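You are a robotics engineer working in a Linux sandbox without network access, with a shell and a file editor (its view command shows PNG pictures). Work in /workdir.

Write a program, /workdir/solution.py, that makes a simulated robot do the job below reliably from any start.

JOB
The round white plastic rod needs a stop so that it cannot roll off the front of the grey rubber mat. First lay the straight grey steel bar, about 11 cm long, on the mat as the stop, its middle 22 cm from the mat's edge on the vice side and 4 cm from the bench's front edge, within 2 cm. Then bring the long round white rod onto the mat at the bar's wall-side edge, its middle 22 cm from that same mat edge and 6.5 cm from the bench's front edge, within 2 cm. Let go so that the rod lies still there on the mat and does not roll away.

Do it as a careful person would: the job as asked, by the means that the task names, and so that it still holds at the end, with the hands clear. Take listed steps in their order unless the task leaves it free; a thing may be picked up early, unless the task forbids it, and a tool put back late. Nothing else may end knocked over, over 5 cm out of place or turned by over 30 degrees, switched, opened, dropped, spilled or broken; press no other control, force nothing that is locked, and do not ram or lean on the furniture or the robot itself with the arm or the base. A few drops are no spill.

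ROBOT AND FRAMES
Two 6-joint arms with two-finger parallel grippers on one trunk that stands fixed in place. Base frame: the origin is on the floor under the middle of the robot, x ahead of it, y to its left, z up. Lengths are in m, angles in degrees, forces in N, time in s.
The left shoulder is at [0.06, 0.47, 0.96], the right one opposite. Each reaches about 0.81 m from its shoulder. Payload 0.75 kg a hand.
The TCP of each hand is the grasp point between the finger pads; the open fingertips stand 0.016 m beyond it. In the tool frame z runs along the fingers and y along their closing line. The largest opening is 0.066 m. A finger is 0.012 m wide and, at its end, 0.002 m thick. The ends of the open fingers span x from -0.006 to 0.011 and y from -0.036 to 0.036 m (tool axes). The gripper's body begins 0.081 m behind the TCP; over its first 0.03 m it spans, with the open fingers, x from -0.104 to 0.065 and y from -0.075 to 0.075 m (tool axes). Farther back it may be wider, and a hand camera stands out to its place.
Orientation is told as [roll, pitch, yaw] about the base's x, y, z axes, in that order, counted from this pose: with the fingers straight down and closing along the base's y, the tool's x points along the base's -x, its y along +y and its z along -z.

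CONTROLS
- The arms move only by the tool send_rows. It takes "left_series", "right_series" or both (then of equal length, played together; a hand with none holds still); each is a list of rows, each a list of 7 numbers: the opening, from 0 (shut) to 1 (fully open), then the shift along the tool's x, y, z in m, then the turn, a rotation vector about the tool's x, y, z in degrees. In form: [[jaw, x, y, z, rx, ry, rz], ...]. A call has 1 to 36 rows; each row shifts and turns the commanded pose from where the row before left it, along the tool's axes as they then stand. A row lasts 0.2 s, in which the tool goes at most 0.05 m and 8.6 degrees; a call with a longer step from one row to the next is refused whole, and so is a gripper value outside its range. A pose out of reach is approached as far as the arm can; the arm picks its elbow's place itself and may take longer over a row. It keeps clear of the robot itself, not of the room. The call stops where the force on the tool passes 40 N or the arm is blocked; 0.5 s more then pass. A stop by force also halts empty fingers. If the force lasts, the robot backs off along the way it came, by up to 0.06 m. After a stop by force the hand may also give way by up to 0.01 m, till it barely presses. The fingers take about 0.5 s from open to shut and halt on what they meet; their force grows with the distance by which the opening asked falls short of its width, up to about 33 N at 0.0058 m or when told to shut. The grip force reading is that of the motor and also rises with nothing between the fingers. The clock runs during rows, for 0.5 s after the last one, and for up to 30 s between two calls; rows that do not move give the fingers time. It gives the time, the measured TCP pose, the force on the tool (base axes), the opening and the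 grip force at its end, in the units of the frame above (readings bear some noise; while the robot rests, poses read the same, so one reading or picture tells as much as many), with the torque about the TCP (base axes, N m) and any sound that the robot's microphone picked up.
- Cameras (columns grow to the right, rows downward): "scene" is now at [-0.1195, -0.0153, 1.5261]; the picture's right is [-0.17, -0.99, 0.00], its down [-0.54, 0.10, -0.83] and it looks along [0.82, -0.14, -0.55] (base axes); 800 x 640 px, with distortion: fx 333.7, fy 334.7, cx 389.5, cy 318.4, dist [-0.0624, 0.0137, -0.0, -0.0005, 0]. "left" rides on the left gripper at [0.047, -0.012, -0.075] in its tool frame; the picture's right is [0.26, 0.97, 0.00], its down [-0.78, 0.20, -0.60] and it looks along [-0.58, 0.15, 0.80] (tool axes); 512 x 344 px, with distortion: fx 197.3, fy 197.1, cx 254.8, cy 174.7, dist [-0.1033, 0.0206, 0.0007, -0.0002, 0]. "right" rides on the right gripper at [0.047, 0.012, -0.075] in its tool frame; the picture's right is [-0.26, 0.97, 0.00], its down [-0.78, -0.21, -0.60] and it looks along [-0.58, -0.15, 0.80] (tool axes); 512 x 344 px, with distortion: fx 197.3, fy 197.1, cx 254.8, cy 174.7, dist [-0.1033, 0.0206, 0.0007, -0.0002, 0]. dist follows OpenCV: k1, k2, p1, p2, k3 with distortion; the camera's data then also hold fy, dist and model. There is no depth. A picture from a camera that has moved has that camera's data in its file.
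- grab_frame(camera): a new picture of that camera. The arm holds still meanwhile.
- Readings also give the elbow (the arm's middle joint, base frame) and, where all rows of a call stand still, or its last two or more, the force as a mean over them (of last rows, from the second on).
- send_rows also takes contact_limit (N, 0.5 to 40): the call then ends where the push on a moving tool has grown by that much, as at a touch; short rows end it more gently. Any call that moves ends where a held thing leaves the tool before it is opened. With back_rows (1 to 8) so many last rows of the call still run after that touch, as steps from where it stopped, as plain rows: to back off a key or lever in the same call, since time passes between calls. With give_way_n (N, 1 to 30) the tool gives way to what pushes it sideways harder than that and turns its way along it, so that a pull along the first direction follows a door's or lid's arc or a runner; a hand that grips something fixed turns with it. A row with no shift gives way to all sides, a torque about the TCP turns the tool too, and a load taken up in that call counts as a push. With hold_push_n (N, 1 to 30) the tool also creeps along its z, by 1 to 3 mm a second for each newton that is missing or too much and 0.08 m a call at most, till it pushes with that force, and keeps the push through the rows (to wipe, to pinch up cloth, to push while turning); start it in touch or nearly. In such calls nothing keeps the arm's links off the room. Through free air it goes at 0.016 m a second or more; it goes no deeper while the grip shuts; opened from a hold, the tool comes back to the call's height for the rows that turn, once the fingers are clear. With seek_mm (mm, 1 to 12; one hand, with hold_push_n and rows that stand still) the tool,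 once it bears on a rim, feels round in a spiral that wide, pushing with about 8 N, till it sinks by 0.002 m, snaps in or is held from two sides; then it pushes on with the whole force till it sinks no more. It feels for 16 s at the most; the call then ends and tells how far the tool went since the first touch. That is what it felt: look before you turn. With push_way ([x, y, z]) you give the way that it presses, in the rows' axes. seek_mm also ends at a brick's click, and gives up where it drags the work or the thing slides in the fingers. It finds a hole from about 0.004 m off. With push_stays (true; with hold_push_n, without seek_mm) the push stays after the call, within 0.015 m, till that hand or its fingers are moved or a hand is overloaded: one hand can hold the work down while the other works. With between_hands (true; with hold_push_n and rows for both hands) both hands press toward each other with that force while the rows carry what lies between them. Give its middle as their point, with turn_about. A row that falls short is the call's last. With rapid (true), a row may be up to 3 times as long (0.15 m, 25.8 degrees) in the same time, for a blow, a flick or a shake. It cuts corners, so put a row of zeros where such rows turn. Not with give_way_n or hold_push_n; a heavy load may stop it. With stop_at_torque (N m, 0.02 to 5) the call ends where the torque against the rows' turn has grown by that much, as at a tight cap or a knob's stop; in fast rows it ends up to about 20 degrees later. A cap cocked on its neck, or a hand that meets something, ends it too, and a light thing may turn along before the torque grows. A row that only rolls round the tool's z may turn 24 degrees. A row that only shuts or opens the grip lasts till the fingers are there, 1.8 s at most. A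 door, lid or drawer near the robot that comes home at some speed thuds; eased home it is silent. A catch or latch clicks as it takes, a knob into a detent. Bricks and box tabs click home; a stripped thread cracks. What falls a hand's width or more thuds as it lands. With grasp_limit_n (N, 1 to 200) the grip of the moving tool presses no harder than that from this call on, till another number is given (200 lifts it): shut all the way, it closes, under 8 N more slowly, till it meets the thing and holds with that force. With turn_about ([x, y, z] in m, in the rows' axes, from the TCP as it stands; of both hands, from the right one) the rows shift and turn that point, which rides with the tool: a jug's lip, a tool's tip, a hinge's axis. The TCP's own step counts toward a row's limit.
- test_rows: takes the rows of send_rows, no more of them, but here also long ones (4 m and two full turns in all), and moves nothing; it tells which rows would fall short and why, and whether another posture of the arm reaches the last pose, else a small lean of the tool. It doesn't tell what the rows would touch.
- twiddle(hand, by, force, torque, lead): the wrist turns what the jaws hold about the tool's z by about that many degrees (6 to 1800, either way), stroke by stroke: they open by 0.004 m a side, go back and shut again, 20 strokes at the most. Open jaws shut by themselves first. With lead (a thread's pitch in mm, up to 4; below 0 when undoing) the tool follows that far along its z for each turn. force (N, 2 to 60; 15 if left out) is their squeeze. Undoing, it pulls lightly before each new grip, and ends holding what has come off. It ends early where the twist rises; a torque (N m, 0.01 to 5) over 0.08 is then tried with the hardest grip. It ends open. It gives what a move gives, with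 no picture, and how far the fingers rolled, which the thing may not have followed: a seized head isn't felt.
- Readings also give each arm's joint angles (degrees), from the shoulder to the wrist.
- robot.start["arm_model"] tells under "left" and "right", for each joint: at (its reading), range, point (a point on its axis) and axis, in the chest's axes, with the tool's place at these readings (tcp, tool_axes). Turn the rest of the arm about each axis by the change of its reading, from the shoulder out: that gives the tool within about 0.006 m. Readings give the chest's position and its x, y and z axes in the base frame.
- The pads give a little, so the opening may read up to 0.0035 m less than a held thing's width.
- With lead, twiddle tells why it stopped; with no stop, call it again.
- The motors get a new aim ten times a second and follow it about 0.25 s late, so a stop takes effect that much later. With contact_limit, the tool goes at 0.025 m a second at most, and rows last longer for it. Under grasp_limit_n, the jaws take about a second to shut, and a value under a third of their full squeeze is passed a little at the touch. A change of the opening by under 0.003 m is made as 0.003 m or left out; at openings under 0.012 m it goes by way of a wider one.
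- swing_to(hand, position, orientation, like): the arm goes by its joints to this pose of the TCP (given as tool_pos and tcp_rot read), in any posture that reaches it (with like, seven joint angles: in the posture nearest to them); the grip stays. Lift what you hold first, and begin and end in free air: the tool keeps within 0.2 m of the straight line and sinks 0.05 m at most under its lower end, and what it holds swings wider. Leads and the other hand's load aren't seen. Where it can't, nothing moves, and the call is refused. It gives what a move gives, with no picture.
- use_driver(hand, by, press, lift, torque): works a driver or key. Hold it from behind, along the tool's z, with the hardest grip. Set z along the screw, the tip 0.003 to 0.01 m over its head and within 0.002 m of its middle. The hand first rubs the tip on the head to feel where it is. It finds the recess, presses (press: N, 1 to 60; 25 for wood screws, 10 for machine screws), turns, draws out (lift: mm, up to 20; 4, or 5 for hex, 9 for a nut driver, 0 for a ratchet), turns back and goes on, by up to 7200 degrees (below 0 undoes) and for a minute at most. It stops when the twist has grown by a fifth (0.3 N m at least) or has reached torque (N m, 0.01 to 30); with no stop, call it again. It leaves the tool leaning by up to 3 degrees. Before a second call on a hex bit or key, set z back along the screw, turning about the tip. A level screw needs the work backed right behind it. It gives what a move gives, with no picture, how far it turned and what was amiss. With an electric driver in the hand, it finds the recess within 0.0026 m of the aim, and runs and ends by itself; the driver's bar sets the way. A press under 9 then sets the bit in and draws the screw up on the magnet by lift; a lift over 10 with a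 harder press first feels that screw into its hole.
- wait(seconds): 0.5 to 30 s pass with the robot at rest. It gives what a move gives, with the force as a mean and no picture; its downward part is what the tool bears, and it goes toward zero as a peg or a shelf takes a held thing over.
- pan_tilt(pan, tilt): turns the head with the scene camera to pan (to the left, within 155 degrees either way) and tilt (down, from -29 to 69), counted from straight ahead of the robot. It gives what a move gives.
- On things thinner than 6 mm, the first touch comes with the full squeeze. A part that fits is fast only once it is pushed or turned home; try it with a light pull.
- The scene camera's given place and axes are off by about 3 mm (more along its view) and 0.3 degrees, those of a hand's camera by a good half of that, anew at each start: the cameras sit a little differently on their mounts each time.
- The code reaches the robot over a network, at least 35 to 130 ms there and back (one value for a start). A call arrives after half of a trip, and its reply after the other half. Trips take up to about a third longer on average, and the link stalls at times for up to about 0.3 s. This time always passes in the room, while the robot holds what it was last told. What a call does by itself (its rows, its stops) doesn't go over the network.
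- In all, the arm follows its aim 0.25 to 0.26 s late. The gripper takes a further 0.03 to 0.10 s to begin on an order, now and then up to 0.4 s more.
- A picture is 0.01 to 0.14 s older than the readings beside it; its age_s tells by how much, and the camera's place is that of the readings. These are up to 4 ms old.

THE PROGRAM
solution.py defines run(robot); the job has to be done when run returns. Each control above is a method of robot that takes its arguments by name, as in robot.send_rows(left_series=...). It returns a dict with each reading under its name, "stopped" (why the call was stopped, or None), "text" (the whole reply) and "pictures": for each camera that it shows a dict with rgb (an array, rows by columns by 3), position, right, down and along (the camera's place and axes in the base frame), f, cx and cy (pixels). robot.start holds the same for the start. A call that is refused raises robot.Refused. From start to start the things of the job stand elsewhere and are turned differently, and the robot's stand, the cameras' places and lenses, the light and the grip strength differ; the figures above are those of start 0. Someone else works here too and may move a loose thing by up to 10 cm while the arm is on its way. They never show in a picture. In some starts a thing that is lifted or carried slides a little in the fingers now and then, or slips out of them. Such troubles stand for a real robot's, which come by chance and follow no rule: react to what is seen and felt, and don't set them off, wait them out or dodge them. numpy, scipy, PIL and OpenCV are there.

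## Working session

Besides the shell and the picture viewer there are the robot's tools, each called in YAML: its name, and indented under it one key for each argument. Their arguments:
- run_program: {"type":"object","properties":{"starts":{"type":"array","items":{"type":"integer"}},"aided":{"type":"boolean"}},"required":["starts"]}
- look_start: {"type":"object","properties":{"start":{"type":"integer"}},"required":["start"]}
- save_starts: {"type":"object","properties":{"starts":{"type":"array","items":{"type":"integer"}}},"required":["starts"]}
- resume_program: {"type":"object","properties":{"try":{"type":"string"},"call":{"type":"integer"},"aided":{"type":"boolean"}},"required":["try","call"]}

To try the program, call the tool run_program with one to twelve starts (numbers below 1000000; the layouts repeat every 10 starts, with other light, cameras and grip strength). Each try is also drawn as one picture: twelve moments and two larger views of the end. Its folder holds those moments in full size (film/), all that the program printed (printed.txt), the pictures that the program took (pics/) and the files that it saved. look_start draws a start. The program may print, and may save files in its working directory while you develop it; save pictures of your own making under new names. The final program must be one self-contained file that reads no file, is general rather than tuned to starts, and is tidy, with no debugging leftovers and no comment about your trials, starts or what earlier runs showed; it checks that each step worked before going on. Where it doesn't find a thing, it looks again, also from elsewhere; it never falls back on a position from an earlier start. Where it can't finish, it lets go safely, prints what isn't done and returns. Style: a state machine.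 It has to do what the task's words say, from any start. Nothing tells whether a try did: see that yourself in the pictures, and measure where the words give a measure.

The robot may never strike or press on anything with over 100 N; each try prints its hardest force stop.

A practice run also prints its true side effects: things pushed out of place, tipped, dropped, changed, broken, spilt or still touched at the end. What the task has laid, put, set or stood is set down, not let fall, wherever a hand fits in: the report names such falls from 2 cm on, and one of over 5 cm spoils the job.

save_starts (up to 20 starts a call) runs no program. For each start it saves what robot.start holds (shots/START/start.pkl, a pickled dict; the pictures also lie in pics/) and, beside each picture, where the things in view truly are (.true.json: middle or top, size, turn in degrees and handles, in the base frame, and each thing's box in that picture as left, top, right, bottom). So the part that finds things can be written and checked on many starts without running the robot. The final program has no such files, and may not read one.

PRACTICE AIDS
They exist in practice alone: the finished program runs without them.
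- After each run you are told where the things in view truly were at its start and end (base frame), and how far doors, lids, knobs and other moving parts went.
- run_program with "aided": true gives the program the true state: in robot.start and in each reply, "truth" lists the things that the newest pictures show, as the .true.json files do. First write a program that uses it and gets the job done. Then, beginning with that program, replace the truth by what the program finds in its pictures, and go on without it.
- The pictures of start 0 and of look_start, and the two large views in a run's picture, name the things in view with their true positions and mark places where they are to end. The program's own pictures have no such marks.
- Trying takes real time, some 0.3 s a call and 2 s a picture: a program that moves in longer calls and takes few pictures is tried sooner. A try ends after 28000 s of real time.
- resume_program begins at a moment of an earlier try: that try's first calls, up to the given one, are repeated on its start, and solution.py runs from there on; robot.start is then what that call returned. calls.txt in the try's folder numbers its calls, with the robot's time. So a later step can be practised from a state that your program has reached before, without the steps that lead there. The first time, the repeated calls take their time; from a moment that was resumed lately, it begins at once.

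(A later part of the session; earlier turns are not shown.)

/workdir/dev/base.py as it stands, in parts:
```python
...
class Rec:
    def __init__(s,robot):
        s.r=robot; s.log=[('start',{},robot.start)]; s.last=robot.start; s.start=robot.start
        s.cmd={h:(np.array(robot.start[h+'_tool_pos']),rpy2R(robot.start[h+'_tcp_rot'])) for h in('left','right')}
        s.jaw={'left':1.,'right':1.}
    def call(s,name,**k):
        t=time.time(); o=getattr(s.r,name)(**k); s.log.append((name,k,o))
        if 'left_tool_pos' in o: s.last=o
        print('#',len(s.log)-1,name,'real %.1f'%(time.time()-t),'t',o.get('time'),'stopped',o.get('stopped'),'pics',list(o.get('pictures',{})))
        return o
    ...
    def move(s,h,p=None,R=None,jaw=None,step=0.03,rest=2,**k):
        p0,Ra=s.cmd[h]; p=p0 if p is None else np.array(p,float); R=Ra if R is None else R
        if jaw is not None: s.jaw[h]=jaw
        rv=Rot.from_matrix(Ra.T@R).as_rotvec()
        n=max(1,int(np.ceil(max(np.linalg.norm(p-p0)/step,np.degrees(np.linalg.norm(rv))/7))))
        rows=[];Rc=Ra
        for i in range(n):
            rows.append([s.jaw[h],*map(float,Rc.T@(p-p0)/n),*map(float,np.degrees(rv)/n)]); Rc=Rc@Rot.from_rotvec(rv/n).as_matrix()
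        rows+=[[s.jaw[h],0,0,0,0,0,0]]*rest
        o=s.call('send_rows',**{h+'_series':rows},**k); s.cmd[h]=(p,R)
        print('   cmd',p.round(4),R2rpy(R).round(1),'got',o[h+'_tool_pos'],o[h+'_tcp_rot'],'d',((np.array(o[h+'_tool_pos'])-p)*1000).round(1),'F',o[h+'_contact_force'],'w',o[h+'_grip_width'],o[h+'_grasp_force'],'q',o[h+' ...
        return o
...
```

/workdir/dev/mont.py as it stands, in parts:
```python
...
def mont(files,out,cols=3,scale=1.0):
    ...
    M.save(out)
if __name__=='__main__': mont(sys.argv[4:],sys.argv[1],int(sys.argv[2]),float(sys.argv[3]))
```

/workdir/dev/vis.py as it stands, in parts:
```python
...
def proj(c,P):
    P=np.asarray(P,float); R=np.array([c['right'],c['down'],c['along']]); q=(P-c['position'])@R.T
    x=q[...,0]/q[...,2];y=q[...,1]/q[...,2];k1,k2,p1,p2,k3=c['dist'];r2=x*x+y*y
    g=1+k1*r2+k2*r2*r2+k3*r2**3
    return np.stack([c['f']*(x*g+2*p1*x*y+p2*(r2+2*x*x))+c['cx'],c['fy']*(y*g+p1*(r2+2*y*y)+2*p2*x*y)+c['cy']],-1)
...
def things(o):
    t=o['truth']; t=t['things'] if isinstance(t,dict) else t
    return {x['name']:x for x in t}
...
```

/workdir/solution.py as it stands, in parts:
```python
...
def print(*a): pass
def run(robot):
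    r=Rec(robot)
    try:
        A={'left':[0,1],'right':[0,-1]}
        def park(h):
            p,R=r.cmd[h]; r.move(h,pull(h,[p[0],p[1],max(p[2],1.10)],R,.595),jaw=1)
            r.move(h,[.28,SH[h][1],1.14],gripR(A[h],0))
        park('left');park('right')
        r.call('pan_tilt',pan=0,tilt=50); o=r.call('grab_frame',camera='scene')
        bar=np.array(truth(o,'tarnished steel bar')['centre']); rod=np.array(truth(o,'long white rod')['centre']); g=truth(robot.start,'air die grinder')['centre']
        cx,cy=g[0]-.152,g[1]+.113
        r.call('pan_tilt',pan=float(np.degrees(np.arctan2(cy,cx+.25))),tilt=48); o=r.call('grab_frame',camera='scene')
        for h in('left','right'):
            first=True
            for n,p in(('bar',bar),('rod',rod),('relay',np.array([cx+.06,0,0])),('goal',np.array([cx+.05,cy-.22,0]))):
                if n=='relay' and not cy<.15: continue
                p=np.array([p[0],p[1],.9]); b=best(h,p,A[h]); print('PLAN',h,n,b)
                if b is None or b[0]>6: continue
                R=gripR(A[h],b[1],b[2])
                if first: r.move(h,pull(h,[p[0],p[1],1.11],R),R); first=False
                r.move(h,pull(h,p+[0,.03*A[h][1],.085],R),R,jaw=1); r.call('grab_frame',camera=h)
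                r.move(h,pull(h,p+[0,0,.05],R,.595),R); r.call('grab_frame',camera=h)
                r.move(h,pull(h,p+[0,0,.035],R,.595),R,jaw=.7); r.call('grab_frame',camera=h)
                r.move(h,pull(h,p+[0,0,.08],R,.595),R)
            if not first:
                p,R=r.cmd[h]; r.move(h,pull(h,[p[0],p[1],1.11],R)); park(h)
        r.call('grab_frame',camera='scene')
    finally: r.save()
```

```bash
cd /workdir
mkdir -p src; cat > src/a_head.py <<'EOF'
"""Lay the steel bar on the rubber mat as a stop, then lay the white rod behind it.

The head camera finds the bench's front edge, the mat, the vice and the two things. A hand camera
guides each grasp and the rod's last millimetres. Where no arm reaches both a thing and its goal,
one arm lays the thing on the mat midway and the other arm takes it from there.

Bench coordinates: u runs from the front edge to the wall, v from the mat's edge to the vice.
"""
from dataclasses import dataclass, replace
from enum import Enum, auto

import cv2
import numpy as np
from scipy.spatial.transform import Rotation

BENCH_Z = 0.880
MAT_Z = 0.888
UP = np.array([0.0, 0.0, 1.0])


@dataclass(frozen=True)
class Thing:
    name: str
    length: float
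    width: float
    height: float
    goal: tuple


BAR = Thing("steel bar", 0.115, 0.025, 0.019, (0.040, -0.220))
ROD = Thing("white rod", 0.152, 0.008, 0.008, (0.065, -0.220))

# The gripper, in tool axes.
FULL_OPENING = 0.066
TIP = 0.016
FINGER_WEDGE = np.array([(-0.006, 0, TIP), (0.006, 0, TIP), (-0.006, 0.002, TIP), (0.006, 0.002, TIP),
                         (-0.021, 0, -0.055), (0.021, 0, -0.055), (-0.021, 0.033, -0.055), (0.021, 0.033, -0.055)])
FINGER_ROOT = np.array([(x, y, z) for x, z in ((0.015, -0.033), (0.025, -0.041), (0.028, -0.066), (-0.020, -0.066))
                        for y in (0.002, 0.040)] + [(0.028, 0.075, -0.066), (-0.020, 0.075, -0.066)])
HAND_BODY = np.array([(x, y, z) for x in (-0.030, 0.030) for y in (-0.078, 0.078) for z in (-0.070, -0.125)])
HAND_CAMERA = np.array([(x, y, z) for x in (0.030, 0.065) for y in (-0.028, 0.028) for z in (-0.062, -0.111)])
HAND_BRACKET = np.array([(x, y, z) for x in (-0.104, 0.0) for y in (-0.028, 0.028) for z in (-0.081, -0.150)])


def heading(angle):
    """Level unit vector at this angle from the base's x."""
    return np.stack([np.cos(angle), np.sin(angle), np.zeros_like(angle)], -1)


def line_turn(angle):
    """The smallest turn that does to a line what a turn by this angle does."""
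    return (angle + np.pi / 2) % np.pi - np.pi / 2


def turn_about_up(angle):
    return Rotation.from_rotvec(UP * angle).as_matrix()


def box_corners(low, high):
    return np.array([(x, y, z) for x in (low[0], high[0]) for y in (low[1], high[1]) for z in (low[2], high[2])])


@dataclass(frozen=True)
class Place:
    """Where a thing is: its middle, the angle of its length, and how well a picture bears that out."""
    middle: np.ndarray
    angle: float
    score: float = 0.0

    @property
    def axis(self):
        return heading(self.angle)

    @property
    def across(self):
        return heading(self.angle + np.pi / 2)

    def corners(self, thing):
        half = np.array([thing.length, thing.width, thing.height]) / 2
        return self.middle + box_corners(-half, half) @ turn_about_up(self.angle).T


EOF
cat > src/b_fit.py <<'EOF'
# ---------------------------------------------------------------- pictures

class View:
    """One picture with its camera, and the parts of it that are hidden."""

    def __init__(self, picture):
        self.rgb = picture["rgb"].astype(np.float32)
        self.position = np.array(picture["position"], np.float32)
        self.axes = np.array([picture["right"], picture["down"], picture["along"]], np.float32)
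        self.lens = [float(picture["f"]), float(picture.get("fy", picture["f"])),
                     float(picture["cx"]), float(picture["cy"])]
        self.dist = [float(k) for k in picture.get("dist", np.zeros(5))]
        self.clear = np.zeros(self.rgb.shape[:2], np.float32)
        self.clear[3:-3, 3:-3] = 1

    def project(self, points):
        """Pixels of base-frame points; points beside or behind the camera fall far outside."""
        seen = (np.asarray(points, np.float32) - self.position).reshape(-1, 3) @ self.axes.T
        depth = np.maximum(seen[:, 2], 0.45 * np.hypot(seen[:, 0], seen[:, 1]) + 1e-6)
        x, y = seen[:, 0] / depth, seen[:, 1] / depth
        k1, k2, p1, p2, k3 = self.dist
        fx, fy, cx, cy = self.lens
        r2 = x * x + y * y
        gain = 1 + r2 * (k1 + r2 * (k2 + r2 * k3))
        pixels = np.stack([fx * (x * gain + 2 * p1 * x * y + p2 * (r2 + 2 * x * x)) + cx,
                           fy * (y * gain + 2 * p2 * x * y + p1 * (r2 + 2 * y * y)) + cy], -1)
        return pixels.reshape(np.shape(points)[:-1] + (2,))

    def sample(self, image, points):
        """Values of an image at a two-dimensional array of base-frame points."""
        return cv2.remap(image, self.project(points), None, cv2.INTER_LINEAR)

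    def hide(self, corners, margin):
        """Mark what lies behind a convex solid as hidden, with a margin in pixels."""
        share = np.linspace(0, 1, 6)[:, None, None, None]
        points = (corners[:, None] * share + corners[None] * (1 - share)).reshape(-1, 3)
        hull = cv2.convexHull(np.round(self.project(points)).astype(np.int32))
        cv2.fillConvexPoly(self.clear, hull, 0)
        if margin:
            cv2.polylines(self.clear, [hull], True, 0, 2 * margin)


class Outline:
    """Fits the outline of the bar or the rod to the edges in a view.

    A guess is (along, across, turn, rise, pitch, roll), counted from an expected place. The last three
    take up the error of the camera's given pose and the tilt of a thing that is held.
    """
    SAMPLES = 14
    BATCH = 4000

    def __init__(self, view, thing, expected, slack):
        self.view, self.thing, self.expected, self.slack = view, thing, expected, np.array(slack)
        around = expected.middle + np.mgrid[-0.08:0.08:15j, -0.08:0.08:15j, 0:1].reshape(3, 1, -1).T
        shown = view.sample(view.clear, around)[:, 0] > 0.5
        level = max(np.median(view.sample(view.rgb, around)[shown]), 40) if shown.any() else 128
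        red, green, blue = np.moveaxis(view.rgb / np.float32(level), -1, 0)
        self.channels = [blue] if thing is ROD else [(red + green + blue) / 3, 1.5 * (red - blue)]
        self.maps = {}

    def gradients(self, blur):
        """The rod is whiter than all around it, so its edges have a sign. The bar mirrors, so its have none."""
        if blur not in self.maps:
            smooth = [cv2.GaussianBlur(channel, (0, 0), blur) for channel in self.channels]
            gain = 2.5 * np.hypot(blur, 0.9) / 8
            slopes = [(cv2.Sobel(s, -1, 1, 0, scale=gain), cv2.Sobel(s, -1, 0, 1, scale=gain)) for s in smooth]
            if self.thing is ROD:
                layers = [*slopes[0], np.zeros_like(smooth[0])]
            else:
                layers = [sum(s[i] * s[j] for s in slopes) for i, j in ((0, 0), (0, 1), (1, 1))]
            self.maps[blur] = np.dstack(layers + [self.view.clear])
        return self.maps[blur]

    def frames(self, guesses):
        place = self.expected
        middle = place.middle + guesses[:, [0, 1, 3]] @ np.array([place.axis, place.across, UP])
        angles = np.column_stack([place.angle + guesses[:, 2], guesses[:, 4], guesses[:, 5]])
        return middle, np.moveaxis(Rotation.from_euler("ZYX", angles).as_matrix(), -1, 0)

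    def edges(self, guesses):
        """Each edge as (start, end, weight), running clockwise around the thing as the camera sees it."""
        middle, (along, across, up) = self.frames(guesses)
        sight = self.view.position - middle
        half_length = along * self.thing.length / 2
        if self.thing is ROD:
            across = np.cross(sight, along)
            across /= np.linalg.norm(across, axis=1, keepdims=True)
            top = middle
        else:
            top = middle + up * self.thing.height / 2
        half_width = across * self.thing.width / 2
        ring = [top + a * half_length + b * half_width for a, b in ((-1, 1), (1, 1), (1, -1), (-1, -1))]
        edges = []
        for i, outward in enumerate((across, along, -across, -along)):
            start, end = ring[i], ring[(i + 1) % 4]
            weight = np.full(len(guesses), 0.4 if i % 2 else 1.0)
            if self.thing is BAR:
                ray = self.view.position - (start + end) / 2
                facing = np.clip(4 * np.sum(ray * outward, 1) / np.linalg.norm(ray, axis=1) - 0.3, 0, 1)
                drop = up * self.thing.height
                edges.append((start - drop, end - drop, weight * facing / 2))
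                weight = weight * (1 - facing / 2)
            edges.append((start, end, weight))
        return [edge for edge in edges if edge[2].any()]

    def evidence(self, guesses, blur):
        """Up to 1 where a clear edge lies all along the outline, below 0 where there is none."""
        share = np.linspace(0.06, 0.94, self.SAMPLES, dtype=np.float32)[:, None]
        total = 0
        for start, end, weight in self.edges(guesses):
            steps = share if np.linalg.norm(end[0] - start[0]) > 0.05 else share[3:-2:4]
            start, end = start.astype(np.float32)[:, None], end.astype(np.float32)[:, None]
            pixels = self.view.project(start + (end - start) * steps)
            tangent = np.gradient(pixels, axis=1)
            tangent /= np.hypot(tangent[..., 0], tangent[..., 1])[..., None] + 1e-6
            nx, ny = -tangent[..., 1], tangent[..., 0]
            a, b, c, clear = np.moveaxis(cv2.remap(self.gradients(blur), pixels, None, cv2.INTER_LINEAR), -1, 0)
            if self.thing is ROD:
                contrast = np.maximum(a * nx + b * ny, 0)
            else:
                contrast = np.sqrt(np.maximum(a * nx * nx + 2 * b * nx * ny + c * ny * ny, 0))
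            total = total + weight * np.mean(clear * (contrast - 0.08) / (contrast + 0.08), 1)
        return total / 2.8

    def merit(self, guesses, blur):
        parts = [self.evidence(guesses[i:i + self.BATCH], blur) for i in range(0, len(guesses), self.BATCH)]
        return np.concatenate(parts) - 0.01 * np.sum((guesses[:, 3:] / self.slack) ** 2, 1)

    def fit(self, along, across, turn):
        """The best place within these ranges of the expected one."""
        pixel = np.linalg.norm(self.view.position - self.expected.middle) / self.view.lens[0]
        coarse = float(np.clip(0.002 / pixel, 0.8, 2.5))
        step = np.array([0.004, 0.002, 0.004 / self.thing.length])
        ranges = [np.arange(-np.ceil(r / s), np.ceil(r / s) + 1) * s for r, s in zip((along, across, turn), step)]
        grid = np.stack(np.meshgrid(*ranges, [0], [0], [0], indexing="ij"), -1).reshape(-1, 6)
        merit = self.merit(grid, coarse)
        random = np.random.default_rng(0)
        results = []
        for _ in range(3):
            seed = grid[np.argmax(merit)]
            merit[np.all(np.abs(grid[:, :3] - seed[:3]) <= 2.5 * step, 1)] = -np.inf
            guess, spread = seed, np.diag(np.r_[step, 0.6 * self.slack] ** 2)
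            for blur in [coarse] * 3 + [0.8] * 9:
                guesses = guess + random.standard_normal((300, 6)) @ np.linalg.cholesky(spread).T
                best = guesses[np.argsort(-self.merit(guesses, blur))[:30]]
                spread = 0.25 * spread + 0.75 * (best - guess).T @ (best - guess) / len(best)
                guess = best.mean(0)
            results.append((self.merit(guess[None], 0.8)[0], guess))
        score, guess = max(results, key=lambda result: result[0])
        self.guess = guess
        return Place(self.frames(guess[None])[0][0], self.expected.angle + guess[2], float(score))


EOF
cat > dev/t_hand.py <<'EOF'
import sys,time,pickle; sys.path.insert(0,'dev')
import os; os.environ['OPENBLAS_NUM_THREADS']='1'
src=open('src/a_head.py').read()+open('src/b_fit.py').read(); exec(src)
from vis import things; from mont import mont
R0=np.diag([-1.,1,-1])
def handview(c,o,h):
    v=View(c); p=np.array(o[h+'_tool_pos']);R=Rotation.from_euler('xyz',o[h+'_tcp_rot'],degrees=True).as_matrix()@R0;w=o[h+'_grip_width']
    for sg in(1,-1):
        for V in(FINGER_WEDGE,FINGER_ROOT): v.hide(p+((V+[0,w/2,0])*[1,sg,1])@R.T,4)
    return v
def drawfit(im,v,O,col=(255,0,0)):
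    for a,b,w in O.edges(O.guess[None]):
        uv=v.project(np.linspace(a[0],b[0],12)); cv2.polylines(im,[np.round(uv*16).astype(np.int32)],False,col,1,cv2.LINE_AA,4)
if __name__=='__main__':
  runs=[f'runs/003_start{s}' for s in(1,2,3,5,7)]+[f'runs/004_start{s}' for s in(0,4,6,8,9)]
  np.set_printoptions(precision=1,suppress=True,linewidth=200); ims=[]
  for f in runs:
    L=pickle.load(open(f+'/log.pkl','rb')); T=things(L[0][2])
    for th,nm,idx in((BAR,'tarnished steel bar',(11,13,15)),(ROD,'long white rod',(18,20,22))):
        s=''
        for i in idx:
            T.update(things(L[i][2])); c=L[i][2]['pictures']['left']; v=handview(c,L[i-1][2],'left'); t=T[nm]
            e=Place(np.array([*t['centre'][:2],.88+th.height/2]),np.radians(t['yaw']+180)); t0=time.time()
            O=Outline(v,th,e,(.004,.06,.06)); P=O.fit(.03,.025,.2)
            s+=' | %.2f '%P.score+' '.join('%5.1f'%x for x in O.guess*[1e3,1e3,57.3,1e3,57.3,57.3])
            im=c['rgb'].copy(); im[v.clear==0,2]=120; drawfit(im,v,O); ims.append(im)
        print(f[-6:],th.name[-3:],s,'%.1fs'%(time.time()-t0))
  mont(ims[0:6]+ims[-18:-12]+ims[-12:-9]+ims[-6:-3],'pics/m.png',6,.62)
EOF
python3 dev/t_hand.py
```

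```text
start1 bar  | 0.64 -10.2  -1.6   0.8   1.0   0.1  -0.4 | 0.28 -12.4  -2.2  -0.6  -2.4   0.1   5.1 | 0.26  -7.6  -0.5  -1.6  -1.9  -1.9   1.2 0.2s
start1 rod  | 0.71  -8.7  -1.5   0.4   2.1   3.3  -0.0 | 0.70  -8.2  -0.1   0.6   1.5   2.4  -0.1 | 0.60  -9.1   0.2   0.8   1.1   1.8   0.1 0.2s
start2 bar  | 0.64  -2.7   0.8   2.0  -2.8  -2.7  -0.2 | 0.69  -3.2   1.1   1.9  -4.1  -2.6  -0.3 | 0.68  -3.1   1.2   1.9  -3.7  -2.7  -0.0 0.2s
start2 rod  | 0.73  -1.7   1.3   1.5  -1.2  -0.3   0.0 | 0.62  -2.3   1.8   1.6  -1.8  -0.7   0.0 | 0.61  -2.4   1.7   1.6  -2.4  -0.1   0.0 0.2s
start3 bar  | 0.70   5.8  -2.2  -2.4  -1.8  -0.3  -0.4 | 0.72   2.4  -2.6  -2.8   0.3   0.0  -0.4 | 0.71   1.2  -2.0  -2.8   0.1  -1.4  -0.3 0.2s
start3 rod  | 0.78  11.0  -2.7  -2.5  -2.4  -1.3   0.0 | 0.65   2.1  -3.9  -3.3  -0.8   0.4  -0.0 | 0.65  -0.3  -3.8  -3.1  -4.8  -2.2   0.2 0.2s
start5 bar  | 0.73 -11.8   0.0   0.5   0.6   1.1   0.0 | 0.77 -10.1   0.5   0.8  -1.8   0.6  -0.0 | 0.76  -9.0  -0.0   1.0  -2.1   1.1   0.1 0.2s
start5 rod  | 0.74 -12.5   0.1   0.6   2.6   3.8   0.1 | 0.75 -10.8   1.2   1.0   1.8   2.1  -0.0 | 0.65 -10.3   0.9   1.0   1.5   2.1  -0.2 0.2s
start7 bar  | 0.68   3.2   1.2   1.5  -0.8  -3.5  -0.3 | 0.70   1.5   0.7   0.9  -0.2  -3.4  -0.5 | 0.70   0.8   0.3   0.8   0.3  -3.4  -0.6 0.2s
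start7 rod  | 0.76   6.4   1.2   0.9  -1.0   0.2  -0.0 | 0.64  -1.4  -0.5   0.6  -3.9  -2.3  -0.0 | 0.63  -3.3  -0.3   0.5  -3.9  -2.3   0.1 0.2s
start0 bar  | 0.62   1.5  -5.3   0.5  -3.6  -4.7  -0.5 | 0.66   1.2  -3.8  -0.1  -1.9  -2.4  -0.8 | 0.63   0.7  -3.1  -0.3  -1.3  -3.0  -0.4 0.2s
start0 rod  | 0.81   2.8  -6.6  -1.1  -2.0  -1.0  -0.0 | 0.69   1.0  -6.1  -1.4  -1.0  -0.4   0.0 | 0.68  -1.1  -5.5  -1.5  -1.9  -0.6   0.0 0.2s
start4 bar  | 0.69  -3.4   0.9   0.8  -1.5  -1.4   0.2 | 0.73  -2.7  -0.0   0.7  -1.8  -1.7  -0.2 | 0.72  -2.9  -0.5   0.7  -1.9  -1.3  -0.4 0.2s
start4 rod  | 0.74  -1.2   0.7   0.4   0.4   1.8  -0.0 | 0.63  -4.2   0.1   0.6  -1.4  -0.3   0.0 | 0.63  -4.7  -0.3   0.5  -1.6  -0.2   0.0 0.2s
start6 bar  | 0.69  -2.5   1.5  -1.9  -0.9  -0.3  -0.6 | 0.33   0.8  -1.1  -2.0  -0.2  -0.6  -0.2 | 0.33   0.5  -1.4  -1.9  -0.3  -0.6  -0.7 0.2s
start6 rod  | 0.76   0.7   2.1  -2.1   0.7   1.4   0.0 | 0.64   0.2   1.1  -2.4   0.6   1.2   0.0 | 0.66  -3.9   0.9  -2.1  -1.5  -0.1  -0.0 0.2s
start8 bar  | 0.65  -6.8   3.7   4.1   1.0   0.2  -0.2 | 0.69  -5.0   3.8   4.2   0.0  -0.5  -0.1 | 0.68  -4.7   3.3   4.2  -0.1   0.3  -0.1 0.2s
start8 rod  | 0.75  -4.5   4.3   3.8   2.1   3.3  -0.0 | 0.65  -6.3   4.6   3.9   0.2   1.1  -0.0 | 0.65  -9.9   4.1   4.0  -1.5  -0.3   0.0 0.2s
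start9 bar  | 0.60  -4.2  -0.0   1.0   4.1   1.4  -0.6 | 0.58  -3.0  -0.3   1.1   4.0   1.3  -0.4 | 0.58  -2.3  -0.6   1.2   4.3   1.5  -0.4 0.2s
start9 rod  | 0.68  -3.1   2.1   0.7   3.2   4.5   0.0 | 0.60 -14.0   1.5   0.8  -0.6  -0.2   0.0 | 0.62 -13.6   1.3   0.8  -0.6   0.6  -0.0 0.2s
```

View /workdir/pics/m.png

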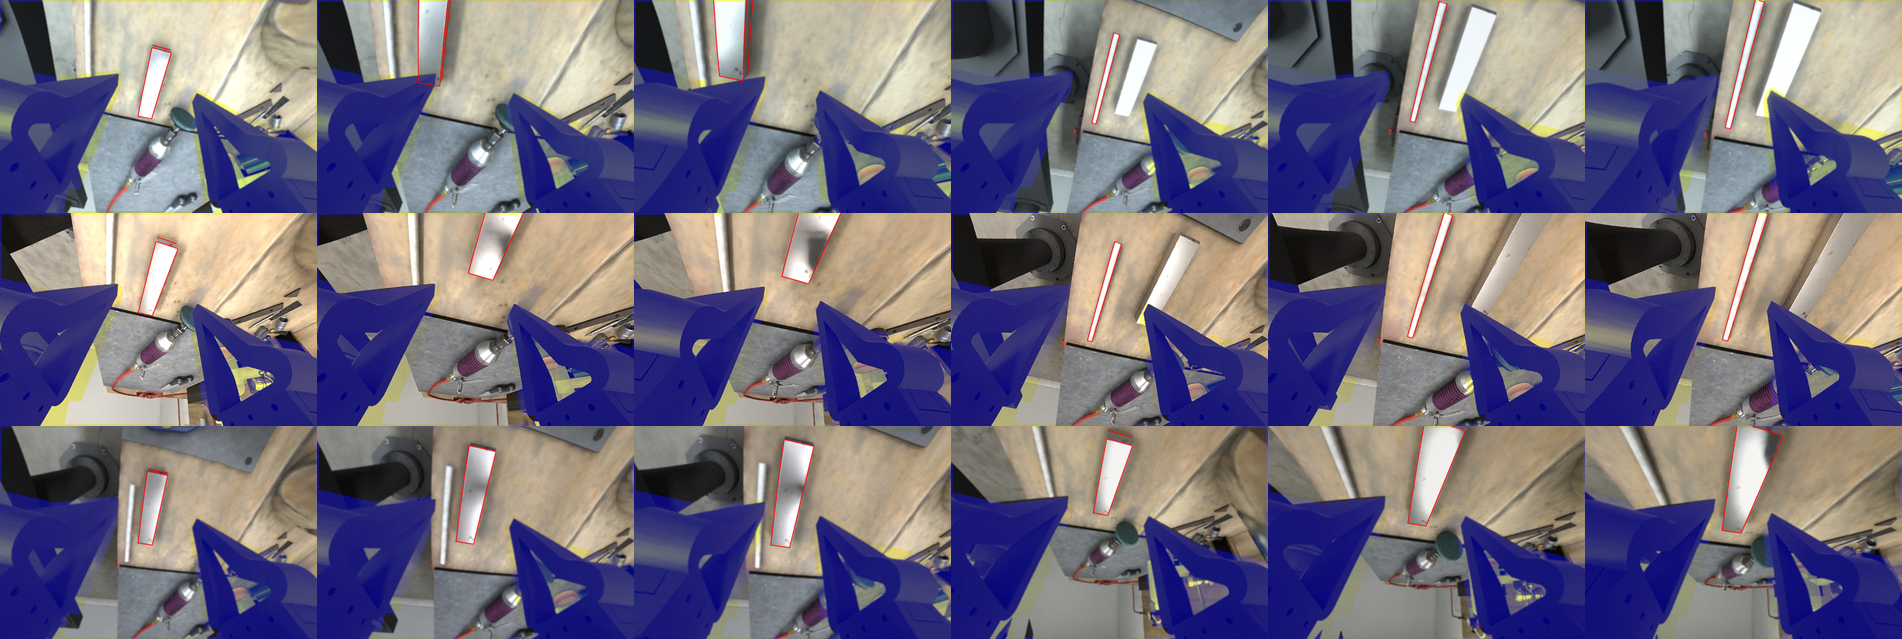

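```bash
cd /workdir && ls -la . src dev runs shots && cat src/a_head.py && cat src/b_fit.py
```

```text
.:
total 40
drwxr-xr-x  8 agent agent 4096 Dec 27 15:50 .
drwxr-xr-x 22 root  root  4096 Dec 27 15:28 ..
drwxr-xr-x  2 agent agent 4096 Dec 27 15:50 dev
drwxr-xr-x  2 agent agent 4096 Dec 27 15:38 pics
drwxr-xr-x 18 agent agent 4096 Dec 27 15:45 runs
drwxr-xr-x 20 agent agent 4096 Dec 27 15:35 shots
-rw-r--r--  1 agent agent 5676 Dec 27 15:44 solution.py
drwxr-xr-x  2 agent agent 4096 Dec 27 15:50 src
drwxr-xr-x  3 agent agent 4096 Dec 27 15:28 start0

dev:
total 32
drwxr-xr-x 2 agent agent 4096 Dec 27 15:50 .
drwxr-xr-x 8 agent agent 4096 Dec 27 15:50 ..
-rw-r--r-- 1 agent agent 1927 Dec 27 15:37 base.py
-rw-r--r-- 1 agent agent 2073 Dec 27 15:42 kin.py
-rw-r--r-- 1 agent agent  694 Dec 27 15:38 mont.py
-rw-r--r-- 1 agent agent 1725 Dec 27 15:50 t_hand.py
-rw-r--r-- 1 agent agent 1559 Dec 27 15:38 vis.py

runs:
total 72
drwxr-xr-x 18 agent agent 4096 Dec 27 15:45 .
drwxr-xr-x  8 agent agent 4096 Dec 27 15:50 ..
drwxr-xr-x  4 agent agent 4096 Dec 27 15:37 002_start1
drwxr-xr-x  4 agent agent 4096 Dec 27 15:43 003_start0
drwxr-xr-x  4 agent agent 4096 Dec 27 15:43 003_start1
drwxr-xr-x  4 agent agent 4096 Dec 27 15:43 003_start2
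drwxr-xr-x  4 agent agent 4096 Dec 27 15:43 003_start3
drwxr-xr-x  4 agent agent 4096 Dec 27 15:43 003_start4
drwxr-xr-x  4 agent agent 4096 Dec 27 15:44 003_start5
drwxr-xr-x  4 agent agent 4096 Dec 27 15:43 003_start6
drwxr-xr-x  4 agent agent 4096 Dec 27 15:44 003_start7
drwxr-xr-x  4 agent agent 4096 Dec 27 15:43 003_start8
drwxr-xr-x  4 agent agent 4096 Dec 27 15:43 003_start9
drwxr-xr-x  4 agent agent 4096 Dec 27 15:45 004_start0
drwxr-xr-x  4 agent agent 4096 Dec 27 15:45 004_start4
drwxr-xr-x  4 agent agent 4096 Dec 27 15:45 004_start6
drwxr-xr-x  4 agent agent 4096 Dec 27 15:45 004_start8
drwxr-xr-x  4 agent agent 4096 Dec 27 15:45 004_start9

shots:
total 80
drwxr-xr-x 20 agent agent 4096 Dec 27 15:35 .
drwxr-xr-x  8 agent agent 4096 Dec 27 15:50 ..
drwxr-xr-x  3 agent agent 4096 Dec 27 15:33 0
drwxr-xr-x  3 agent agent 4096 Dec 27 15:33 1
drwxr-xr-x  3 agent agent 4096 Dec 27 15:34 11
drwxr-xr-x  3 agent agent 4096 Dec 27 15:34 12
drwxr-xr-x  3 agent agent 4096 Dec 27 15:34 13
drwxr-xr-x  3 agent agent 4096 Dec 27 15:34 14
drwxr-xr-x  3 agent agent 4096 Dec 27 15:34 15
drwxr-xr-x  3 agent agent 4096 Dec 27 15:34 16
drwxr-xr-x  3 agent agent 4096 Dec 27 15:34 17
drwxr-xr-x  3 agent agent 4096 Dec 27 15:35 18
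drwxr-xr-x  3 agent agent 4096 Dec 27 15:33 2
drwxr-xr-x  3 agent agent 4096 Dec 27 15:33 3
drwxr-xr-x  3 agent agent 4096 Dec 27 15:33 4
drwxr-xr-x  3 agent agent 4096 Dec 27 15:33 5
drwxr-xr-x  3 agent agent 4096 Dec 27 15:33 6
drwxr-xr-x  3 agent agent 4096 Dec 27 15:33 7
drwxr-xr-x  3 agent agent 4096 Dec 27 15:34 8
drwxr-xr-x  3 agent agent 4096 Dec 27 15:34 9

src:
total 24
drwxr-xr-x 2 agent agent 4096 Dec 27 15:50 .
drwxr-xr-x 8 agent agent 4096 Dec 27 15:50 ..
-rw-r--r-- 1 agent agent 2843 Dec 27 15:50 a_head.py
-rw-r--r-- 1 agent agent 8464 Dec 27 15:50 b_fit.py
"""Lay the steel bar on the rubber mat as a stop, then lay the white rod behind it.

The head camera finds the bench's front edge, the mat, the vice and the two things. A hand camera
guides each grasp and the rod's last millimetres. Where no arm reaches both a thing and its goal,
one arm lays the thing on the mat midway and the other arm takes it from there.

Bench coordinates: u runs from the front edge to the wall, v from the mat's edge to the vice.
"""
from dataclasses import dataclass, replace
from enum import Enum, auto

import cv2
import numpy as np
from scipy.spatial.transform import Rotation

BENCH_Z = 0.880
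MAT_Z = 0.888
UP = np.array([0.0, 0.0, 1.0])


@dataclass(frozen=True)
class Thing:
    name: str
    length: float
    width: float
    height: float
    goal: tuple


BAR = Thing("steel bar", 0.115, 0.025, 0.019, (0.040, -0.220))
ROD = Thing("white rod", 0.152, 0.008, 0.008, (0.065, -0.220))

# The gripper, in tool axes.
FULL_OPENING = 0.066
TIP = 0.016
FINGER_WEDGE = np.array([(-0.006, 0, TIP), (0.006, 0, TIP), (-0.006, 0.002, TIP), (0.006, 0.002, TIP),
                         (-0.021, 0, -0.055), (0.021, 0, -0.055), (-0.021, 0.033, -0.055), (0.021, 0.033, -0.055)])
FINGER_ROOT = np.array([(x, y, z) for x, z in ((0.015, -0.033), (0.025, -0.041), (0.028, -0.066), (-0.020, -0.066))
                        for y in (0.002, 0.040)] + [(0.028, 0.075, -0.066), (-0.020, 0.075, -0.066)])
HAND_BODY = np.array([(x, y, z) for x in (-0.030, 0.030) for y in (-0.078, 0.078) for z in (-0.070, -0.125)])
HAND_CAMERA = np.array([(x, y, z) for x in (0.030, 0.065) for y in (-0.028, 0.028) for z in (-0.062, -0.111)])
HAND_BRACKET = np.array([(x, y, z) for x in (-0.104, 0.0) for y in (-0.028, 0.028) for z in (-0.081, -0.150)])


def heading(angle):
    """Level unit vector at this angle from the base's x."""
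    return np.stack([np.cos(angle), np.sin(angle), np.zeros_like(angle)], -1)


def line_turn(angle):
    """The smallest turn that does to a line what a turn by this angle does."""
    return (angle + np.pi / 2) % np.pi - np.pi / 2


def turn_about_up(angle):
    return Rotation.from_rotvec(UP * angle).as_matrix()


def box_corners(low, high):
    return np.array([(x, y, z) for x in (low[0], high[0]) for y in (low[1], high[1]) for z in (low[2], high[2])])


@dataclass(frozen=True)
class Place:
    """Where a thing is: its middle, the angle of its length, and how well a picture bears that out."""
    middle: np.ndarray
    angle: float
    score: float = 0.0

    @property
    def axis(self):
        return heading(self.angle)

    @property
    def across(self):
        return heading(self.angle + np.pi / 2)

    def corners(self, thing):
        half = np.array([thing.length, thing.width, thing.height]) / 2
        return self.middle + box_corners(-half, half) @ turn_about_up(self.angle).T


# ---------------------------------------------------------------- pictures

class View:
    """One picture with its camera, and the parts of it that are hidden."""

    def __init__(self, picture):
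        self.rgb = picture["rgb"].astype(np.float32)
        self.position = np.array(picture["position"], np.float32)
        self.axes = np.array([picture["right"], picture["down"], picture["along"]], np.float32)
        self.lens = [float(picture["f"]), float(picture.get("fy", picture["f"])),
                     float(picture["cx"]), float(picture["cy"])]
        self.dist = [float(k) for k in picture.get("dist", np.zeros(5))]
        self.clear = np.zeros(self.rgb.shape[:2], np.float32)
        self.clear[3:-3, 3:-3] = 1

    def project(self, points):
        """Pixels of base-frame points; points beside or behind the camera fall far outside."""
        seen = (np.asarray(points, np.float32) - self.position).reshape(-1, 3) @ self.axes.T
        depth = np.maximum(seen[:, 2], 0.45 * np.hypot(seen[:, 0], seen[:, 1]) + 1e-6)
        x, y = seen[:, 0] / depth, seen[:, 1] / depth
        k1, k2, p1, p2, k3 = self.dist
        fx, fy, cx, cy = self.lens
        r2 = x * x + y * y
        gain = 1 + r2 * (k1 + r2 * (k2 + r2 * k3))
        pixels = np.stack([fx * (x * gain + 2 * p1 * x * y + p2 * (r2 + 2 * x * x)) + cx,
                           fy * (y * gain + 2 * p2 * x * y + p1 * (r2 + 2 * y * y)) + cy], -1)
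        return pixels.reshape(np.shape(points)[:-1] + (2,))

    def sample(self, image, points):
        """Values of an image at a two-dimensional array of base-frame points."""
        return cv2.remap(image, self.project(points), None, cv2.INTER_LINEAR)

    def hide(self, corners, margin):
        """Mark what lies behind a convex solid as hidden, with a margin in pixels."""
        share = np.linspace(0, 1, 6)[:, None, None, None]
        points = (corners[:, None] * share + corners[None] * (1 - share)).reshape(-1, 3)
        hull = cv2.convexHull(np.round(self.project(points)).astype(np.int32))
        cv2.fillConvexPoly(self.clear, hull, 0)
        if margin:
            cv2.polylines(self.clear, [hull], True, 0, 2 * margin)


class Outline:
    """Fits the outline of the bar or the rod to the edges in a view.

    A guess is (along, across, turn, rise, pitch, roll), counted from an expected place. The last three
    take up the error of the camera's given pose and the tilt of a thing that is held.
    """
    SAMPLES = 14
    BATCH = 4000

    def __init__(self, view, thing, expected, slack):
        self.view, self.thing, self.expected, self.slack = view, thing, expected, np.array(slack)
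        around = expected.middle + np.mgrid[-0.08:0.08:15j, -0.08:0.08:15j, 0:1].reshape(3, 1, -1).T
        shown = view.sample(view.clear, around)[:, 0] > 0.5
        level = max(np.median(view.sample(view.rgb, around)[shown]), 40) if shown.any() else 128
        red, green, blue = np.moveaxis(view.rgb / np.float32(level), -1, 0)
        self.channels = [blue] if thing is ROD else [(red + green + blue) / 3, 1.5 * (red - blue)]
        self.maps = {}

    def gradients(self, blur):
        """The rod is whiter than all around it, so its edges have a sign. The bar mirrors, so its have none."""
        if blur not in self.maps:
            smooth = [cv2.GaussianBlur(channel, (0, 0), blur) for channel in self.channels]
            gain = 2.5 * np.hypot(blur, 0.9) / 8
            slopes = [(cv2.Sobel(s, -1, 1, 0, scale=gain), cv2.Sobel(s, -1, 0, 1, scale=gain)) for s in smooth]
            if self.thing is ROD:
                layers = [*slopes[0], np.zeros_like(smooth[0])]
            else:
                layers = [sum(s[i] * s[j] for s in slopes) for i, j in ((0, 0), (0, 1), (1, 1))]
            self.maps[blur] = np.dstack(layers + [self.view.clear])
        return self.maps[blur]

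    def frames(self, guesses):
        place = self.expected
        middle = place.middle + guesses[:, [0, 1, 3]] @ np.array([place.axis, place.across, UP])
        angles = np.column_stack([place.angle + guesses[:, 2], guesses[:, 4], guesses[:, 5]])
        return middle, np.moveaxis(Rotation.from_euler("ZYX", angles).as_matrix(), -1, 0)

    def edges(self, guesses):
        """Each edge as (start, end, weight), running clockwise around the thing as the camera sees it."""
        middle, (along, across, up) = self.frames(guesses)
        sight = self.view.position - middle
        half_length = along * self.thing.length / 2
        if self.thing is ROD:
            across = np.cross(sight, along)
            across /= np.linalg.norm(across, axis=1, keepdims=True)
            top = middle
        else:
            top = middle + up * self.thing.height / 2
        half_width = across * self.thing.width / 2
        ring = [top + a * half_length + b * half_width for a, b in ((-1, 1), (1, 1), (1, -1), (-1, -1))]
        edges = []
        for i, outward in enumerate((across, along, -across, -along)):
            start, end = ring[i], ring[(i + 1) % 4]
            weight = np.full(len(guesses), 0.4 if i % 2 else 1.0)
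            if self.thing is BAR:
                ray = self.view.position - (start + end) / 2
                facing = np.clip(4 * np.sum(ray * outward, 1) / np.linalg.norm(ray, axis=1) - 0.3, 0, 1)
                drop = up * self.thing.height
                edges.append((start - drop, end - drop, weight * facing / 2))
                weight = weight * (1 - facing / 2)
            edges.append((start, end, weight))
        return [edge for edge in edges if edge[2].any()]

    def evidence(self, guesses, blur):
        """Up to 1 where a clear edge lies all along the outline, below 0 where there is none."""
        share = np.linspace(0.06, 0.94, self.SAMPLES, dtype=np.float32)[:, None]
        total = 0
        for start, end, weight in self.edges(guesses):
            steps = share if np.linalg.norm(end[0] - start[0]) > 0.05 else share[3:-2:4]
            start, end = start.astype(np.float32)[:, None], end.astype(np.float32)[:, None]
            pixels = self.view.project(start + (end - start) * steps)
            tangent = np.gradient(pixels, axis=1)
            tangent /= np.hypot(tangent[..., 0], tangent[..., 1])[..., None] + 1e-6
            nx, ny = -tangent[..., 1], tangent[..., 0]
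            a, b, c, clear = np.moveaxis(cv2.remap(self.gradients(blur), pixels, None, cv2.INTER_LINEAR), -1, 0)
            if self.thing is ROD:
                contrast = np.maximum(a * nx + b * ny, 0)
            else:
                contrast = np.sqrt(np.maximum(a * nx * nx + 2 * b * nx * ny + c * ny * ny, 0))
            total = total + weight * np.mean(clear * (contrast - 0.08) / (contrast + 0.08), 1)
        return total / 2.8

    def merit(self, guesses, blur):
        parts = [self.evidence(guesses[i:i + self.BATCH], blur) for i in range(0, len(guesses), self.BATCH)]
        return np.concatenate(parts) - 0.01 * np.sum((guesses[:, 3:] / self.slack) ** 2, 1)

    def fit(self, along, across, turn):
        """The best place within these ranges of the expected one."""
        pixel = np.linalg.norm(self.view.position - self.expected.middle) / self.view.lens[0]
        coarse = float(np.clip(0.002 / pixel, 0.8, 2.5))
        step = np.array([0.004, 0.002, 0.004 / self.thing.length])
        ranges = [np.arange(-np.ceil(r / s), np.ceil(r / s) + 1) * s for r, s in zip((along, across, turn), step)]
        grid = np.stack(np.meshgrid(*ranges, [0], [0], [0], indexing="ij"), -1).reshape(-1, 6)
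        merit = self.merit(grid, coarse)
        random = np.random.default_rng(0)
        results = []
        for _ in range(3):
            seed = grid[np.argmax(merit)]
            merit[np.all(np.abs(grid[:, :3] - seed[:3]) <= 2.5 * step, 1)] = -np.inf
            guess, spread = seed, np.diag(np.r_[step, 0.6 * self.slack] ** 2)
            for blur in [coarse] * 3 + [0.8] * 9:
                guesses = guess + random.standard_normal((300, 6)) @ np.linalg.cholesky(spread).T
                best = guesses[np.argsort(-self.merit(guesses, blur))[:30]]
                spread = 0.25 * spread + 0.75 * (best - guess).T @ (best - guess) / len(best)
                guess = best.mean(0)
            results.append((self.merit(guess[None], 0.8)[0], guess))
        score, guess = max(results, key=lambda result: result[0])
        self.guess = guess
        return Place(self.frames(guess[None])[0][0], self.expected.angle + guess[2], float(score))
```

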